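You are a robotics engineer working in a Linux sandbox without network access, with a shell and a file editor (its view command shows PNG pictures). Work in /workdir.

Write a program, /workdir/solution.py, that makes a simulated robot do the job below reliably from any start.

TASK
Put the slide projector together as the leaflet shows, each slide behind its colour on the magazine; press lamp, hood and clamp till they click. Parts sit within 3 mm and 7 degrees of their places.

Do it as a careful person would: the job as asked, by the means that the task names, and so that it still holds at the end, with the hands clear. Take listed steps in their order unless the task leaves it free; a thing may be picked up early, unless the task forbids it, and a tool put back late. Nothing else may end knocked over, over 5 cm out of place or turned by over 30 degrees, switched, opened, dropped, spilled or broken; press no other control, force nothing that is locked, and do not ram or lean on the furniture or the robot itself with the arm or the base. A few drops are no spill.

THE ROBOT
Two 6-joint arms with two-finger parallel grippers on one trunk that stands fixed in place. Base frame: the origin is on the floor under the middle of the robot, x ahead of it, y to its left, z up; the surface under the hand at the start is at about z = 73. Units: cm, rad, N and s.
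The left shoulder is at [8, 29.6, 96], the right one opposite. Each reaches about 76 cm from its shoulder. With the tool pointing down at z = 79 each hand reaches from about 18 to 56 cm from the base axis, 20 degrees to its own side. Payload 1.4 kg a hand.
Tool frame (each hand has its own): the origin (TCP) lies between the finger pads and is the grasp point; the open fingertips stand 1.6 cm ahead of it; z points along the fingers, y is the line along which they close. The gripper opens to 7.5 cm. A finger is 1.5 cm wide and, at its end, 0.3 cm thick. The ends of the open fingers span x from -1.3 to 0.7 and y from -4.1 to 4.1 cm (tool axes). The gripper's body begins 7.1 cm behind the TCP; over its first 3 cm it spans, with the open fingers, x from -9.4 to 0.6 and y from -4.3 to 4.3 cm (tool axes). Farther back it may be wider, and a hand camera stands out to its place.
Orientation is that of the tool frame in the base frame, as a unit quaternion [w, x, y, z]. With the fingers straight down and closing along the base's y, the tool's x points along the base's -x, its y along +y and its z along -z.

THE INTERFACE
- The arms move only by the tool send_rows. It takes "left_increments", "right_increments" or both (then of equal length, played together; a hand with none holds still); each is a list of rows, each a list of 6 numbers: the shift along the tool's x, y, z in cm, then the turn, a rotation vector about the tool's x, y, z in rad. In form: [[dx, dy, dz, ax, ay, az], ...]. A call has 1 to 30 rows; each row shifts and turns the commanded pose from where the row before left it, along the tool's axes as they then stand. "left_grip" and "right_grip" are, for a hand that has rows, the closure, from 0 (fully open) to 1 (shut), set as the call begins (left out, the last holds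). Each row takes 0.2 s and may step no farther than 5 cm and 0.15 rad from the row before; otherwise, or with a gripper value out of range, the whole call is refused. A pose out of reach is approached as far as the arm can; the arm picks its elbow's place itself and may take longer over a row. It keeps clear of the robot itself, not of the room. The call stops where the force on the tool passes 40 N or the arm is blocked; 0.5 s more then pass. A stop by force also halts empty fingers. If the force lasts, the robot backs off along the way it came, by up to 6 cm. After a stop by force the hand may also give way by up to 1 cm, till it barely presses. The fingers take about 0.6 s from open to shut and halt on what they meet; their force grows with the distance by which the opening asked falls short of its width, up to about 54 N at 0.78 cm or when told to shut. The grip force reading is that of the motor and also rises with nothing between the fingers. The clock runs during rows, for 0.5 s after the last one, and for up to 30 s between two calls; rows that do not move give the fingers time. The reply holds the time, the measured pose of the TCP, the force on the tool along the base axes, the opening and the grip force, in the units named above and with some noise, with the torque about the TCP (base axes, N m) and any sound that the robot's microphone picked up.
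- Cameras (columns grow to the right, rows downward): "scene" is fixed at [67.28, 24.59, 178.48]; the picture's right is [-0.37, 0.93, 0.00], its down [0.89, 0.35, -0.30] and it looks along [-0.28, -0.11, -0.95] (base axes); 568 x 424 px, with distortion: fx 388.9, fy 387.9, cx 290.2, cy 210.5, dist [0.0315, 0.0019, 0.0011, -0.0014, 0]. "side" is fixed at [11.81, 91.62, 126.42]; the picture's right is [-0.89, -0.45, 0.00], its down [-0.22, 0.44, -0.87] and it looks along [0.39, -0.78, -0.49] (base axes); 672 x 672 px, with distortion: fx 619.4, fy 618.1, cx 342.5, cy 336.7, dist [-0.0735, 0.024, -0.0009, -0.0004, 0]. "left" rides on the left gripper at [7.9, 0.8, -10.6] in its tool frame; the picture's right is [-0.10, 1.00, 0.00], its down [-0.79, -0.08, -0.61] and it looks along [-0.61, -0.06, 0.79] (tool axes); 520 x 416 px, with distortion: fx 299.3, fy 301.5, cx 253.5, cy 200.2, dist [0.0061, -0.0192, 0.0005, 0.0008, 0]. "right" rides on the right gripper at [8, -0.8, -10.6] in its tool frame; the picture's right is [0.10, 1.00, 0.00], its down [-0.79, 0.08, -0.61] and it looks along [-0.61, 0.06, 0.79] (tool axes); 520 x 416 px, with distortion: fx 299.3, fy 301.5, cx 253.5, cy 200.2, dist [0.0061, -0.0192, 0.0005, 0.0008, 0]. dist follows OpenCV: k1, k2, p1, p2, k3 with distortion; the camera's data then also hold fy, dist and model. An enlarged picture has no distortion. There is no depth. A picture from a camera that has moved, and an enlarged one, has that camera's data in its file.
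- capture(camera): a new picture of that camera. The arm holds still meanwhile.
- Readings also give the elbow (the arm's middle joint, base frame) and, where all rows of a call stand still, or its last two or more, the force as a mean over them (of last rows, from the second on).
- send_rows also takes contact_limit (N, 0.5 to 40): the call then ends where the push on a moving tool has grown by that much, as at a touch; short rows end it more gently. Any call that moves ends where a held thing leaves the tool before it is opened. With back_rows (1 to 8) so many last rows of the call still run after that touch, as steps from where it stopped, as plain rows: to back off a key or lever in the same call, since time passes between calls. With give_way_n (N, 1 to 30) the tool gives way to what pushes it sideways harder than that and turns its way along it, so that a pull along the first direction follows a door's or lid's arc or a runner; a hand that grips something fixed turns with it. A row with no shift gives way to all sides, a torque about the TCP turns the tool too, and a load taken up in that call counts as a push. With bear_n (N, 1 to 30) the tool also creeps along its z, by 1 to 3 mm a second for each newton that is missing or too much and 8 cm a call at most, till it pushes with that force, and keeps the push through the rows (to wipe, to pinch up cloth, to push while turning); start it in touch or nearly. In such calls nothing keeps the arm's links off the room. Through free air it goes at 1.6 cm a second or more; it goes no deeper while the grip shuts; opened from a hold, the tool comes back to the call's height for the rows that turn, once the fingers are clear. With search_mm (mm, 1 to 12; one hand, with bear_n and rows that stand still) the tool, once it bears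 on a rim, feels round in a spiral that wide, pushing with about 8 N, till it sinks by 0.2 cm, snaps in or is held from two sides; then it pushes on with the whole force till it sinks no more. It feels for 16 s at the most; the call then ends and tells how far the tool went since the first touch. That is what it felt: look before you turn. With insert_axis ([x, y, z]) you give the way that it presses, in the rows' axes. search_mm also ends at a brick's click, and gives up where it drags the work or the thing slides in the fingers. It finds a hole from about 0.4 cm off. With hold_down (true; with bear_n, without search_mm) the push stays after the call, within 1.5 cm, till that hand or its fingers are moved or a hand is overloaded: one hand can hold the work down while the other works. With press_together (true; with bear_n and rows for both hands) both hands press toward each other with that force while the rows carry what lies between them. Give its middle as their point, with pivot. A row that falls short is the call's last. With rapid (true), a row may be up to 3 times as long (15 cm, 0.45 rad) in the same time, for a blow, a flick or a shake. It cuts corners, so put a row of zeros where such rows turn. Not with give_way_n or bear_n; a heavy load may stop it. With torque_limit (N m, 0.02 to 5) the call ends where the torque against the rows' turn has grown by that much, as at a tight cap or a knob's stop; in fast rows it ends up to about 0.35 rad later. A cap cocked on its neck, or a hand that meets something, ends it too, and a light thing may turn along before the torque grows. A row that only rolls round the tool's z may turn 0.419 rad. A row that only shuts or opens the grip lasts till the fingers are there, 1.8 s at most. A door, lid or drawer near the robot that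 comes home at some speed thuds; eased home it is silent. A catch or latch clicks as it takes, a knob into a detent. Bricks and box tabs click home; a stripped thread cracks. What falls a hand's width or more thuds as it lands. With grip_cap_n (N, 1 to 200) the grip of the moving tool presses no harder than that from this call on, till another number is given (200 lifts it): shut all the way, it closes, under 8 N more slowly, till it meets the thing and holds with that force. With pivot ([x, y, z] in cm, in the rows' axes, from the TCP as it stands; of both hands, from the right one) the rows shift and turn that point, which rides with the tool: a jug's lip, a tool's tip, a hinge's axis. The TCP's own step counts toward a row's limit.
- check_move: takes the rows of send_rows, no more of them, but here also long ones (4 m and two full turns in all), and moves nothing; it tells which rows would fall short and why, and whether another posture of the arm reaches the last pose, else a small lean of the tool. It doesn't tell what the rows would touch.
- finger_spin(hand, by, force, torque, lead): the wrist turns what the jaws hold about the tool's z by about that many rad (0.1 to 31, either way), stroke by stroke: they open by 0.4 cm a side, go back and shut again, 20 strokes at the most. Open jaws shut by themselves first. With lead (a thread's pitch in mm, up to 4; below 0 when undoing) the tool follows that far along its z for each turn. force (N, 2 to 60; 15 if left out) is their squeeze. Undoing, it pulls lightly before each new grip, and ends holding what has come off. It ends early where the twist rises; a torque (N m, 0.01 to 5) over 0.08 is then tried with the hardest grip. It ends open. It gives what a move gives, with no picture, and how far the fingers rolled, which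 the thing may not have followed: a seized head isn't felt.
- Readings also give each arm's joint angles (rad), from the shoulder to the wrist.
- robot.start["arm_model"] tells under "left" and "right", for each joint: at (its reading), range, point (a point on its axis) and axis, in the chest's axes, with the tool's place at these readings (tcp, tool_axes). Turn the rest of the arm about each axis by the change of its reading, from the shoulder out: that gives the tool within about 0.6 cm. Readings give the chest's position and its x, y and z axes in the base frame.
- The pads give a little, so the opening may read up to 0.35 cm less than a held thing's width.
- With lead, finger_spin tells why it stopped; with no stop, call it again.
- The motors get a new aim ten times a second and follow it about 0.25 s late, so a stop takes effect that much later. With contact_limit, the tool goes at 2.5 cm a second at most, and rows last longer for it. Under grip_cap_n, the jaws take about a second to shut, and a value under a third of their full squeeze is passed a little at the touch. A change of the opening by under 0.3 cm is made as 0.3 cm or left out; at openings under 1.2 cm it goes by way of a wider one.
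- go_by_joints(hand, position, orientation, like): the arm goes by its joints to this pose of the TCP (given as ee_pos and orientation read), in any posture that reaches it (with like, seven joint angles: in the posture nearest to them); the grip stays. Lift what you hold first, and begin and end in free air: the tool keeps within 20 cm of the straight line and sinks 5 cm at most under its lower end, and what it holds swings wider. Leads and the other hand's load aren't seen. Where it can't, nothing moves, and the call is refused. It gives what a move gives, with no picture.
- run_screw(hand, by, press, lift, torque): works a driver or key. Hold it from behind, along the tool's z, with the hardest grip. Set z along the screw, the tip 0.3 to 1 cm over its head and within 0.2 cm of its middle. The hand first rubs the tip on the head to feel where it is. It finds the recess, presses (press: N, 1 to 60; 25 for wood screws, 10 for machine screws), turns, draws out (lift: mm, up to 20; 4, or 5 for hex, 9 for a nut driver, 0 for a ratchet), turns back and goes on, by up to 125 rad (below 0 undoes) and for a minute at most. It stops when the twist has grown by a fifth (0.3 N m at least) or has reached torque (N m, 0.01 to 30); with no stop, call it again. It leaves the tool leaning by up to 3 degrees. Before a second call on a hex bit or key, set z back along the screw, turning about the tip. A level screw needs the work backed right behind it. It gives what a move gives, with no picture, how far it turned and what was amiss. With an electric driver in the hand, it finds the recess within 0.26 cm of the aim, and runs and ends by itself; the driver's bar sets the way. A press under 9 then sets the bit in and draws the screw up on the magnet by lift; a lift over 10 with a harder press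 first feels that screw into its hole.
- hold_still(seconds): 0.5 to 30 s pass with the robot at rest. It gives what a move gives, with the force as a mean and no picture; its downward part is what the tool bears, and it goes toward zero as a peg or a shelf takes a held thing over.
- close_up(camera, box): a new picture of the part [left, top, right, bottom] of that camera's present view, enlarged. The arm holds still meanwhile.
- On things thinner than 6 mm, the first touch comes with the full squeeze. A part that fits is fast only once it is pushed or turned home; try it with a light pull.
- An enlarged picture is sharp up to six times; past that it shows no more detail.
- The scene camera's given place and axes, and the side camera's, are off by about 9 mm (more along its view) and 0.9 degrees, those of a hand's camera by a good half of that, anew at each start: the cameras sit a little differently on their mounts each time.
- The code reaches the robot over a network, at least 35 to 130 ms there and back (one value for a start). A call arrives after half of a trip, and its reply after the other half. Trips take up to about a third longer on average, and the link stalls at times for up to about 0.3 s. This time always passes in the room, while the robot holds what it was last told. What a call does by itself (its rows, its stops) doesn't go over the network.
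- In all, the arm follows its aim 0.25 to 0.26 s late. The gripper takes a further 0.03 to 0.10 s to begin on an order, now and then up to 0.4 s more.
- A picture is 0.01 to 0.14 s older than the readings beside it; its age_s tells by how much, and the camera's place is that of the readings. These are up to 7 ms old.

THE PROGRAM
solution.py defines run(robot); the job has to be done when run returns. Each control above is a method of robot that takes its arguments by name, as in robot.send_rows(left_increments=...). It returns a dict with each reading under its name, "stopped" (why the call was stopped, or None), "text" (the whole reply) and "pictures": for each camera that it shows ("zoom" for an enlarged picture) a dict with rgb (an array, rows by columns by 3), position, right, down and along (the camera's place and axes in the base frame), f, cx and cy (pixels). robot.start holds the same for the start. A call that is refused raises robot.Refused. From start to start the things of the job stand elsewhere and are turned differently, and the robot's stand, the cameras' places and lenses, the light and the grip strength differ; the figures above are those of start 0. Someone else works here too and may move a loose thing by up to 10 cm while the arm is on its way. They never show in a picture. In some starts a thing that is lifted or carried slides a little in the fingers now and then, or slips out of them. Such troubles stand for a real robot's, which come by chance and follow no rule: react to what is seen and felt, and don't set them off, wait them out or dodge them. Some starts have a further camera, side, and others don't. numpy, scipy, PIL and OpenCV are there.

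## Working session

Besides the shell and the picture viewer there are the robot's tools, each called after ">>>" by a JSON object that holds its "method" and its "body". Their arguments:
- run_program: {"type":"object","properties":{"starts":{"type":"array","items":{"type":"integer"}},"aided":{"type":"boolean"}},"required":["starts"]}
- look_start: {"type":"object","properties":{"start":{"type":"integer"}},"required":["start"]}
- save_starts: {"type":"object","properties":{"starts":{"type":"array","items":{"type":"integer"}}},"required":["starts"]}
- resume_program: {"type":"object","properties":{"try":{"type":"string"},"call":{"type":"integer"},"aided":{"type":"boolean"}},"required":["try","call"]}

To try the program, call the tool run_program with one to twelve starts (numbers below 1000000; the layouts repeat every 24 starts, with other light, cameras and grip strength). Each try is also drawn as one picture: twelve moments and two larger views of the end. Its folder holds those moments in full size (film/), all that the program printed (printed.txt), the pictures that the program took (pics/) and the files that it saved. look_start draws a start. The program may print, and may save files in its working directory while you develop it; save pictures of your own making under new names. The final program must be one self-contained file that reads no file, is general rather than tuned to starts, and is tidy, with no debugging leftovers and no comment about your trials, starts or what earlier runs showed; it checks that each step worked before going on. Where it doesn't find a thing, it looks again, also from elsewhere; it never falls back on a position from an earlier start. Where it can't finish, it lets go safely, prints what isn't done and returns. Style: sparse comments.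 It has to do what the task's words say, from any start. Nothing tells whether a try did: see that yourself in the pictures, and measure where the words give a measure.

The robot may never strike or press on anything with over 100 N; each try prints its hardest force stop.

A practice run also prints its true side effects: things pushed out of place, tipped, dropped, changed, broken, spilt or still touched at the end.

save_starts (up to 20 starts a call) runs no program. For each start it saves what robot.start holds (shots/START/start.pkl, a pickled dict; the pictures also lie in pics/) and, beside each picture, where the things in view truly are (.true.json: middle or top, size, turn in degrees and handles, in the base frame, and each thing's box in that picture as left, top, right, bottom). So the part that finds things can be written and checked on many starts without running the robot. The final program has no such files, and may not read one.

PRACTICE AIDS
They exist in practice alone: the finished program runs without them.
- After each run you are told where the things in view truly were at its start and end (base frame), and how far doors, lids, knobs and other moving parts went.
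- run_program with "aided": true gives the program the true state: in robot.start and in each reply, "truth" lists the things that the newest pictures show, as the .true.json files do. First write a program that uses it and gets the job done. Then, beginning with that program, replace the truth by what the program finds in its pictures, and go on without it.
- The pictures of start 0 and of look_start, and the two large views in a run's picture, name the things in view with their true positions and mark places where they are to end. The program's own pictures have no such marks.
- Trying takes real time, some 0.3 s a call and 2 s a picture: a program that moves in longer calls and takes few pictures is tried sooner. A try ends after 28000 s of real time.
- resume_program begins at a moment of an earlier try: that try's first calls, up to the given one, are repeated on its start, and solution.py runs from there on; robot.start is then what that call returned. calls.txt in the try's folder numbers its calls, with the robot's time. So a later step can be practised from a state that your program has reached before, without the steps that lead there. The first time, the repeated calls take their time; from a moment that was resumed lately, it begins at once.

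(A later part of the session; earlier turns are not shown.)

```bash
cd /workdir && cat src/job.py
```

```text
class Seat:
    """Where a part belongs on its holder, the heights over it at which to stop and look, and where to press it."""

    def __init__(self, holder, place, stops, catch=None):
        self.holder, self.pose, self.stops, self.catch = holder, shift(place), stops, catch


def plate_seat(slot_name):
    return Seat('projector', (SLOTS[slot_name][0], AXIS_Y, AXIS_Z), (2.5,))


SEATS = {
    'lamp': Seat('projector', (SOCKET_X, AXIS_Y, DECK), (1.9,), catch=(0, 0, 6.0)),
    'mirror': plate_seat('mirror'), 'condenser 1': plate_seat('rear'), 'condenser 2': plate_seat('front'), 'filter': plate_seat('filter'),
    'hood': Seat('projector', (HOOD_X, AXIS_Y, DECK), (6.6, 1.2), catch=(0, 0, 8.56)),
    'lens': Seat('projector', (CRADLE_X + LENS_OFFSET, AXIS_Y, AXIS_Z), (2.4,)),
    'clamp': Seat('projector', (CRADLE_X, AXIS_Y, 5.25), (2.6,), catch=(0, 0, 3.77)),
    'magazine': Seat('projector', (*WELL, DECK), (1.2,))}
UNDER_HOOD = list(SEATS)[:5]
WEIGHTS = {'hood': 1.3, 'lens': 1.0, 'magazine': 0.5, 'lamp': 0.3}
PRESSES = [(9, 0), (13, 0), (17, 0.06), *product((21, 29), (0.06, 0.13, 0.2, 0.27))]
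GRIP, TRIES = 30, 16
SEARCH = [(0, 0), (0, 0), *circle(0.13, n=4)[[0, 2, 1, 3]], *circle(0.25, n=6)[[1, 4, 2, 5, 0, 3]]]


class Hands(Body):
    """Takes parts, sets them in and presses them home."""

    def __init__(self, robot):
        super().__init__(robot)
        self.failed, self.heeded, self.shoves, self.firm = [], set(), 0, True

    def post_witness(self, worker, point, poses):
        """Sets the other hand where its camera sees a point from the side; returns that arm if it could."""
        arm, world = self.other(worker), self.world
        busy = np.array([worker.skeleton(q) for q in [worker.q, *worker.solve(np.array(poses))[0]]])
        own = unit((point - apply(poses[-1], worker.mount[:3, 3])) * [1, 1, 0])
        scene = [(finger_model(round(worker.opening, 2)), poses[-1]), *world.scene([self.load(worker)])]
        targets = point + np.array(list(product((-1.5, 1.5), (-1.5, 1.5), (0, 1.5))))

        def cost(eye, T):
            if gap(arm.skeleton(arm.solve(T)[0]), busy) < 19:
                return np.inf
            return 3 * self.hidden(eye, targets, scene) + (unit((point - eye) * [1, 1, 0]) @ own) ** 2 + 0.5 * (apart(T, arm.pose)[0] > 12)

        T, least = self.vantage(arm, point, (28, 38, 50), (40, 55), cost)
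        if self.sees(arm, point) and cost(arm.camera.pose[:3, 3], arm.pose) < least + 0.3:
            return arm
        return arm if self.visit(arm, T, least) else None

    def heed(self, thing):
        """Raises, once for each, if the last view missed some large thing other than this one."""
        for other in set(self.world.missed) - self.heeded - {thing}:
            self.heeded.add(other)
            raise Trouble(f'the {other.name} is not where it was')

    def approach(self, thing, plan):
        """Brings a hand over a thing and plans again on what it sees there, shunning grasps that have failed."""
        grasps = grasps_of(thing.kind)
        bias = np.zeros((2, len(grasps.poses)))
        for name, a, T in self.failed:
            bias[a] += 1.5 * (name == thing.name) * (np.abs(grasps.poses - T)[:, :3] < [0.4, 0.4, 0.4, 1.0]).all((1, 2))
        move = plan(bias)
        for _ in range(3):
            arm = self.arms[move.a] if np.isfinite(move.cost) else None
            if arm:
                bias[move.a, move.g] -= 0.5
                self.hover(thing, move)
            if not any(f.good or (f.fair and (n or thing.parent)) for n, f in enumerate(islice(self.views_of(thing), 2))):
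                raise Lost(thing)
            move = plan(bias)
            if np.isfinite(move.cost) and self.arms[move.a] is arm:
                return move
            if not np.isfinite(move.cost) and not arm:
                break
        raise Trouble(f'there is no way to take the {thing.name}')

    def hover(self, thing, move):
        """Brings a hand to the top of its way down to a grasp; returns that way."""
        arm, (T, opening) = self.arms[move.a], move.first.tool(move.a, move.g)
        way = self.clear_above(arm, raised(T, BACK_OFF * way_out(T)), opening)[::-1]
        self.failed.append((thing.name, move.a, move.first.grasps.poses[move.g]))
        distance, angle = apart(arm.pose, way[0])
        if distance > 2 or angle > 0.15:
            self.travel(arm, way[0], max(opening, 4.0))
        self.failed.pop()
        return way

    def close_on(self, thing, move, force):
        """Goes down on a thing and shuts the fingers; returns the tool's pose in the thing's frame."""
        arm, station = self.arms[move.a], move.first
        (T, opening), width = station.tool(move.a, move.g), station.grasps.widths[move.g]
        way, skew, before = way_out(T), station.skews[station.best[move.a, move.g]], thing.pose
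        down = self.hover(thing, move)
        self.failed.append((thing.name, move.a, station.grasps.poses[move.g]))
        self.move(arm, [*down, raised(T, 2.8 * way)], steady=True, opening=opening)
        result = self.inspect(arm, thing)
        if result.count > 60 and result.support < 0.25:
            raise Lost(thing)
        self.heed(thing)
        change = thing.pose @ inv(before)
        if thing.kind in ROUND:
            change = shift(thing.centre) @ frame(Rot.align_vectors(*[P[:3, :3] @ ROUND[thing.kind] for P in (thing.pose, before)])[0].as_matrix()) @ shift(-apply(before, thing.model.centre))
        if apart(change @ T, T)[0] > 1.2:
            raise Shifted(f'the {thing.name} has moved')
        T = change @ T
        self.move(arm, [raised(T, 2.2 * way), T], 0.4, steady=True, lag=0.6)
        if apart(arm.pose, T)[0] > 0.22:
            self.move(arm, [T], steady=True, lag=0.6)
        if apart(arm.pose, T)[0] > 0.45:
            raise Trouble(f'the fingers met something at the {thing.name}')
        if (apply(T, HULL)[:, 2] - self.world.level(T[:3, 3])).min() < 0.15:
            self.feel(arm, raised(T, -0.3 * EZ))
        self.grip(arm, 0, grip_cap_n=force)
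        for _ in range(3):
            if skew and arm.opening > width + 0.1:
                self.grip(arm, min(arm.opening + 0.6, 7.5))
                self.grip(arm, 0)
        if not -0.5 < arm.opening - width < (1.5 if skew else 0.04 if thing.parent and width < 1 else 0.3) or arm.opening < 0.5 * width:
            self.grip(arm, min(max(opening, arm.opening + 0.6), 7.5))
            raise Trouble(f'the fingers did not close on the {thing.name}')
        self.failed.pop()
        off = inv(arm.pose) @ T
        return station.grasps.poses[move.g] @ inv(shift(off[0, 3], 0, off[2, 3]) @ turn(EY, rotvec(off)[1]))

    def pick(self, thing, move):
        """Takes and lifts a part; tells whether it lies square in the fingers."""
        arm, skew = self.arms[move.a], move.first.skews[move.first.best[move.a, move.g]]
        grasp, holder = self.close_on(thing, move, GRIP), thing.parent
        pose, excess = arm.pose @ inv(grasp), max(arm.opening + 0.05 - move.first.grasps.widths[move.g], 0)
        tips, rest = apply(arm.pose, [0, 0, 0.7]), np.clip(excess / 2.2, 0, abs(skew))
        pose = shift(tips) @ turn(EZ, -np.sign(skew) * rest) @ shift(-tips) @ pose
        cov = both(arm.pose) @ spread([0.1, 0.03, 0.1], [1.2, 2, 1.2]) @ both(arm.pose).T + spread([0.3, 0.3, 0.1], [2, 2, 2 + 30 * rest]) * bool(skew)
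        self.world.put(thing.name, pose, carry(tips, pose[:3, 3]) @ cov @ carry(tips, pose[:3, 3]).T, arm)
        arm.width, arm.aim, start = arm.opening, bent(arm, arm.aim, -WEIGHTS.get(thing.kind, 0) * EZ), arm.pose
        self.move(arm, [raised(start, 2.2 * EZ)], 0.8)
        if holder and holder not in self.heeded:
            result = self.world.measure(self.look(arm, thing.centre, 9), arm.camera, holder)
            if result.count > 100 and result.support < 0.25:
                self.heeded.add(holder)
                self.move(arm, [start], 0.4)
                self.open_and_leave(arm, thing, holder)
                raise Trouble(f'the {thing.name} takes the {holder.name} along')
        self.move(arm, self.clear_above(arm, arm.pose, arm.opening))
        return excess < 0.3

    def shove(self, thing, stroke):
        """Pushes or draws a part along with the fingertips; it then has to be found anew."""
        arm, (T, opening), last = self.arms[stroke.a], stroke.first.tool(stroke.a, 0), unit(stroke.way[-1] - stroke.way[-2])
        self.move(arm, [*self.hover(thing, stroke), raised(T, 0.8 * bool(stroke.force) * EZ)], steady=True, opening=opening)
        aims = [pushing(arm, raised(T, way), stroke.force * (0.4 * way.any() * last - EZ)) for way in stroke.way]
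        self.send(arm, paced([arm.aim, arm.reading(T), *aims], 0.45))
        self.relax(arm)
        thing.local, T = stroke.second.pose, raised(arm.pose, EZ if stroke.force else -1.5 * last)
        self.move(arm, [T, *self.clear_above(arm, arm.true(within_reach(arm, raised(T, 4 * EZ))), opening)], 0.8)
        self.world.forget(thing)

    def set_in(self, arm, thing, move, slack):
        """Lowers a held part into a station under the eye of both cameras, feeling about if it meets a rim."""
        world, station, holder = self.world, move.second, move.second.holder
        pose = station.poses[station.best[move.a, move.g]]
        relative = inv(holder.pose) @ pose if holder else pose
        target = lambda: holder.pose @ relative if holder else relative
        tool = lambda height, aside=(0, 0): raised(target(), [*aside, height]) @ inv(thing.local)
        height = lambda: thing.pose[2, 3] - target()[2, 3]
        stage = self.clear_above(arm, tool(station.stops[0] + 1), arm.opening)
        self.travel(arm, stage[-1])
        witness = self.post_witness(arm, apply(target(), thing.model.centre) + station.stops[-1] * EZ, stage[::-1] + [tool(0)])

        def watch():
            since = world.looks
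            unseen = lambda: holder and max(t.seen for t in (holder, *world.riders(holder.parent or holder))) <= since
            for eye in (arm, witness) if witness else (arm,):
                self.inspect(eye, thing, (thing.centre + apply(target(), thing.model.centre)) / 2)
                if eye is arm:
                    self.heed(thing)
            if not witness or unseen():
                self.inspect_from_above(thing)
            if unseen():
                self.firm &= holder not in self.heeded
                self.heeded.add(holder)
                raise Trouble(f'the {holder.name} is not where it was')
            if clearance(tool(0), hand_at(arm.opening), TIGHT - 0.2, world.scene([thing]))[0] < 0 or arm.solve(tool(0))[1] < 0:
                raise Shifted(f'the {thing.name} has slid in the fingers')
            if not holder and clearance(raised(target(), 0.7 * EZ), thing.model.skin(0.8), 0.25, world.scene([thing]))[0] < 0:
                raise Shifted(f'the place for the {thing.name} is no longer free')

        def sink(rim, floor, aside):
            step = np.clip(arm.read[2, 3] - pushing(arm, arm.pose, -4 * EZ)[2, 3], 0.9, 1.5)
            while True:
                self.feel(arm, tool(max(rim - step, floor - 0.5), aside))
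                if floor + slack < height() > rim - step + 0.4:
                    self.bear(arm, tool(height(), aside), 5.0)
                if height() < floor + slack or height() > rim - 0.25:
                    return height() < floor + slack
                rim = height()

        watch()
        self.move(arm, self.clear_above(arm, tool(station.stops[0] + 1), arm.opening)[::-1], 2.0)
        for stop, floor in zip(station.stops, [*station.stops[1:], 0]):
            for aside in SEARCH if holder else SEARCH[:1]:
                self.move(arm, [raised(arm.pose, max(stop - height(), 0) * EZ), tool(stop, aside)], 0.8, steady=True)
                watch()
                for _ in range(3):
                    if np.linalg.norm((thing.pose @ inv(thing.local) - tool(stop, aside))[:2, 3]) > (0.09 if holder else 0.3):
                        self.move(arm, [tool(stop, aside)], steady=True)
                if sink(stop - 0.5, floor, aside) or not holder:
                    break
            else:
                raise Misfit(f'the {thing.name} does not go in')
        return target()

    def open_and_leave(self, arm, thing=None, holder=None):
        arm.aim = bent(arm, arm.aim, WEIGHTS.get(thing and thing.kind, 0) * EZ)
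        self.relax(arm)
        self.grip(arm, min(arm.opening + 0.1 + 2 * DROP_GAP, 7.5))
        if thing:
            lever = carry(thing.centre, thing.pose[:3, 3])
            self.world.hand_over(thing, holder, lever @ spread(0.1, 2) @ lever.T)
        T = raised(arm.pose, BACK_OFF * way_out(arm.pose))
        self.feel(arm, raised(arm.pose, 1.8 * way_out(arm.pose)))
        self.move(arm, self.clear_above(arm, T, arm.opening))

    def press(self, thing, catch):
        """Presses a part home with shut fingertips, harder and harder and at last rocking it; tells whether it clicked."""
        point = lambda: apply(thing.pose, catch)
        T = np.array([on_tips(np.zeros(3), [heading(arm, point())], np.arange(0, 53, 7.5), range(-105, 106, 15)) for arm in self.arms])
        cost = np.array([ease(arm, raised(P, point()), 3) + 2 * np.arccos(-0.999 * P[:, 2, 2]) + 0.01 * gap(arm.pose[:3, 3], point()) for arm, P in zip(self.arms, T)])
        cost[clearance(raised(T, point() + 0.3 * EZ), hand_at(0), ROOM, self.world.scene([thing])).reshape(2, -1) <= 0] = np.inf
        if not np.isfinite(cost.min()):
            raise Trouble(f'there is no way to press the {thing.name}')
        arm, T = self.arms[cheapest(cost)[0]], T[cheapest(cost)]
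        tool, clicks = lambda height: raised(T, point() + height * EZ), self.clicks
        self.travel(arm, self.clear_above(arm, tool(2), 3.0)[-1], 3.0)
        self.inspect(arm, thing)
        self.move(arm, [tool(2), tool(0.6)], steady=True, opening=0)
        self.inspect(arm, thing)
        self.move(arm, [tool(0.5)], steady=True)
        with suppress(Trouble):
            self.send(arm, paced([arm.aim, arm.reading(tool(0)), pushing(arm, tool(0), -4 * EZ, inv(T)[:3, 3])], 0.3))
            for force, slant in PRESSES:
                if self.clicks == clicks and arm.force[2] < 34:
                    here = raised(tool(0), np.clip((arm.pose - tool(0))[:3, 3], [-0.4, -0.4, -2], [0.4, 0.4, 2]))
                    ways = [(0, 0), *circle(slant, n=12)[np.arange(13) % 12], (0, 0)]
                    self.send(arm, paced([arm.aim, *[pushing(arm, here, force * np.array([x, y, -1]), inv(T)[:3, 3]) for x, y in ways]], 0.7))
        self.relax(arm)
        self.move(arm, [tool(1.5), *self.clear_above(arm, tool(3), 3.0)], opening=3.0)
        return self.clicks > clicks

    def withdraw(self, arm):
        """Takes a hand up and out of whatever it is near."""
        with suppress(Trouble):
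            if self.room(arm, [arm.pose], arm.opening)[0] < SAFE:
                way = 2.5 * EZ if self.load(arm) else BACK_OFF * way_out(arm.pose)
                self.relax(arm)
                self.move(arm, self.clear_above(arm, arm.true(within_reach(arm, raised(arm.pose, way))), arm.opening), 0.8)


class Job(Hands):
    """Works through the leaflet's steps, checking each."""

    def __init__(self, robot):
        super().__init__(robot)
        self.seats, self.done, self.clicked, self.pulls = dict(SEATS), [], set(), 0

    def survey(self):
        self.world.take_stock(self.overview(), self.done)

    def keep_bearings(self):
        """Learns an arm's errors anew when its camera keeps seeing large things where they should not be."""
        for arm in self.arms:
            if arm.camera.surprises > 2.8 and not self.load(arm):
                self.survey()
                self.get_bearings(arm)

    def locate(self, name):
        world = self.world
        if name not in world.things:
            self.survey()
        if name not in world.things and not self.search(name, world.last_seen.get(name, np.array([50, 0, TOP]))):
            raise Stuck(f'the {name} is nowhere to be seen')
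        return world[name]

    def goal(self, thing):
        seat = self.seats[thing.name]
        holder = self.world[seat.holder]
        poses = [holder.pose @ seat.pose @ S for S in ALIKE[thing.kind]]
        if thing.kind in ('mirror', 'filter', *LABELS):
            extra = [0.5 * (S[0, 0] < 0) + 3 * (S[2, 2] < 0.5) * (thing.pose[2, 2] > 0.9) for S in ALIKE[thing.kind]]
        else:
            extra = [0.1 * apart(T, thing.pose)[1] for T in poses]
        return Station(thing.kind, poses, DROP_GAP, extra, holder, seat.stops)

    def bring_near(self, *helps):
        """Pulls the projector by its gate to where the hands can work on it."""
        world, projector = self.world, self.world['projector']
        step = plan_pull(world, self.done, *helps) if helps or self.pulls < 4 else None
        if step is None or not np.isfinite(plan_haul(world, step, 0).cost):
            return
        self.pulls += 1
        end = projector.pose[:3, 3] + step
        move = self.approach(projector, lambda bias: plan_haul(world, step, bias))
        if np.linalg.norm(projector.pose[:3, 3] + step - end) > 1:
            return
        arm = self.arms[move.a]
        self.close_on(projector, move, 50)
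        # Pulled off its middle, the projector turns in the fingers; the wrist turns against that.
        start, force = arm.pose, 10.0
        way = np.array([*step, 0, 0, -0.004 * np.cross(start[:3, 3] - projector.centre, step)[2]])
        with suppress(Trouble):
            self.send(arm, paced([arm.aim, *[pushing(arm, moved(start, s * way), force * unit(step)) for s in np.linspace(0, 1, 6)]], 0.7))
            while (rest := (step - (arm.pose - start)[:3, 3]) @ unit(step)) > 0.8 and force < 32 and -arm.force @ unit(step) < 22:
                force += np.clip(2.5 * rest, 1.5, 5)
                self.send(arm, paced([arm.aim, pushing(arm, moved(start, way), force * unit(step))], 0.7))
        projector.local = raised(projector.pose, (arm.pose - start)[:3, 3] * [1, 1, 0])
        world.filter.loosen(projector, spread([0.6, 0.6, 0], [0, 0, 4]))
        self.open_and_leave(arm)
        if sum(f.good for f in islice(self.views_of(projector), 2)) < 2:
            self.survey()

    def deliver(self, thing):
        """Takes a held part to its seat, or to a rest from which it can be taken better."""
        arm, seat, goal = thing.parent, self.seats[thing.name], self.goal(thing)
        self.inspect(arm, thing)
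        move = plan_place(self.world, thing, goal, self.firm)
        if not np.isfinite(move.cost):
            raise Stuck(f'there is no way to put the {thing.name} down')
        clicks = self.clicks
        pose = self.set_in(arm, thing, move, 0.7 if seat.catch and move.second is goal else 0.3)
        self.open_and_leave(arm, thing, move.second.holder)
        if move.second.holder:
            lever = carry(apply(pose, thing.model.centre), pose[:3, 3])
            play = spread([0.06, 0.06, 0.2 if seat.catch else 0.06], 1.5) if move.second is goal else spread([0.2, 0.2, 0.06], 5)
            self.world.put(thing.name, pose, lever @ play @ lever.T, move.second.holder)
        if self.clicks > clicks and move.second is goal:
            self.clicked.add(thing.name)

    def misfit(self, thing):
        """How far a part is from its seat: sideways and upward in cm, and in angle."""
        seat = self.seats[thing.name]
        goal = self.world[seat.holder].pose @ seat.pose
        off = thing.centre - apply(goal, thing.model.centre)
        angle = min(apart(thing.pose, goal @ S)[1] for S in ALIKE[thing.kind])
        if thing.kind in ROUND:
            angle = np.arccos(np.clip((thing.pose[:3, :3] @ ROUND[thing.kind]) @ goal[:3, :3] @ ROUND[thing.kind], -1, 1))
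        return np.array([np.linalg.norm(off[:2]), off[2], np.degrees(angle)])

    def in_seat(self, thing, proud):
        """Looks at a part until two views show it in its seat, or all the views there are have been tried."""
        within = lambda: (self.misfit(thing) < [0.3, 0.3 + proud, 7]).all()
        if self.misfit(thing)[0] > 1.0:
            return False
        fits = []
        for result in self.views_of(thing):
            fits.append(result)
            if sum(f.fair for f in fits) >= 2 - (len(fits) > 2) and within():
                return True
        if not any(f.fair for f in fits):
            raise Lost(thing)
        return within()

    def secure(self, thing):
        """Tells whether a part sits as it should, pressing it home if it has a catch."""
        catch = self.seats[thing.name].catch
        if catch and thing.name not in self.clicked:
            if not self.in_seat(thing, 0.6):
                return False
            if not any(self.press(thing, catch) for _ in range(2)):
                return False
            self.clicked.add(thing.name)
        return self.in_seat(thing, 0)

    def advance(self, name):
        """One step toward seating a part; true once it has been seen in its seat."""
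        thing = self.locate(name)
        if not isinstance(thing.parent, Arm):
            if self.secure(thing):
                return True
            self.bring_near()
            thing, plan = self.locate(name), lambda bias: plan_pick(self.world, thing, self.goal(thing), bias, self.shoves)
            if not np.isfinite(plan(0).cost):
                self.bring_near(lambda: np.isfinite(plan(0).cost))
            move = self.approach(thing, plan)
            if isinstance(move, Stroke):
                self.shoves += 1
                return self.shove(thing, move)
            self.clicked.discard(name)
            self.firm = self.pick(thing, move)
        self.deliver(thing)
        return False

    def persist(self, step, failure, tries=TRIES):
        """Repeats a step until it reports success, recovering from what goes wrong."""
        self.heeded, self.shoves = set(), 0
        for _ in range(tries):
            try:
                self.keep_bearings()
                if step():
                    return
            except Trouble as trouble:
                print(trouble)
                self.recover(trouble)
        raise Stuck(failure)

    def fit_part(self, name):
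        self.persist(lambda: self.advance(name), f'the {name} could not be fitted')
        self.done.append(name)

    def recover(self, trouble):
        for arm in self.arms:
            self.withdraw(arm)
        if isinstance(trouble, Lost) and trouble.thing.name != 'projector':
            self.world.forget(trouble.thing)
            self.world.refuted.append((trouble.thing.name, trouble.thing.centre))
        elif isinstance(trouble, (Misfit, NoWay)) and any(map(self.load, self.arms)):
            self.firm = False
        elif not isinstance(trouble, Shifted):
            with suppress(Trouble):
                self.survey()

    def read_labels(self):
        """Gives each slide the slot behind the label of its colour."""
        magazine, costs = self.world['magazine'], np.zeros((len(SLIDE_SLOTS), len(LABELS)))
        spots = lambda xs, z: apply(magazine.pose, [[(x + d, -2.85, z + d) for d in (-0.2, 0, 0.2)] for x in xs])
        expected = np.array([SHADES[PAINTS[c]] - SHADES[PAINTS['beige']] for c in LABELS])
        eyes, read = [], np.zeros(len(SLIDE_SLOTS), bool)
        for _ in range(4):
            labels, scene = spots(SLIDE_SLOTS, 1.6), self.world.scene()
            cost = lambda eye, T: 4 * (unit(eye - labels[3, 1]) @ magazine.pose[:3, 1]) + 4 * self.hidden(eye, labels[:, 1], scene) + sum(gap(eye, e) < 10 for e in eyes)
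            if not (arm := self.go_and_see(labels[3, 1], (22, 32, 45), (35, 50, 60), cost)):
                continue
            view = self.look(arm, labels[3, 1], 8)
            eyes.append(view.eye)
            if self.world.observe(view, arm.camera, magazine).good:
                colour = lambda P: np.median(shades(sample(view.rgb, view.project(P))), -2)
                seen = colour(spots(SLIDE_SLOTS, 1.6)) - colour(apply(magazine.pose, [(x, -2.85, 1.6) for x in SLIDE_SLOTS[1:] - 0.75]))
                clear = np.array([not self.hidden(view.eye, P, self.world.scene(hands=True)) for P in spots(SLIDE_SLOTS, 1.6)])
                costs += clear[:, None] * np.linalg.norm((seen[:, None] - expected) * [0.5, 1, 1], axis=2)
                read |= clear
            slots, colours = linear_sum_assignment(costs)
            if read.all() and (colours == costs.argmin(1)).all():
                break
        if read.sum() < len(read) - 1:
            raise Trouble('the labels are not all in sight')
        self.seats |= {LABELS[c]: Seat('magazine', (SLIDE_SLOTS[k], 0, 2.875), (2.7,)) for k, c in zip(slots, colours)}
        return True

    def assemble(self):
        self.locate('projector')
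        for arm in self.arms:
            with suppress(Trouble):
                self.get_bearings(arm)
        for name in SEATS:
            self.fit_part(name)
        self.persist(self.read_labels, 'the labels cannot be read', 4)
        for name in list(self.seats)[len(SEATS):]:
            self.fit_part(name)
        for name in list(self.seats)[len(UNDER_HOOD):]:
            self.done.remove(name)
            self.fit_part(name)

    def finish(self):
        """Puts down whatever is still held and takes the hands away."""
        for arm in self.arms:
            if thing := self.load(arm):
                with suppress(Trouble):
                    move = plan_rest(self.world, thing)
                    if np.isfinite(move.cost):
                        self.set_in(arm, thing, move, 0.3)
                with suppress(Trouble):
                    drop = apply(thing.pose, thing.model.points)[:, 2].min() - self.world.level(thing.centre)
                    self.move(arm, [raised(arm.pose, -max(drop, 0.1) * EZ)], 0.5, contact_limit=8)
                with suppress(Trouble):
                    self.open_and_leave(arm, thing)
            self.withdraw(arm)
            with suppress(Trouble):
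                self.park(arm)


def run(robot):
    job = Job(robot)
    try:
        job.assemble()
    except (Stuck, Trouble) as reason:
        print(reason)
    finally:
        job.finish()
        left = [name for name in (*SEATS, *LABELS) if name not in job.done]
        print('Not done: ' + ', '.join(left) if left else 'The projector is put together.')
```

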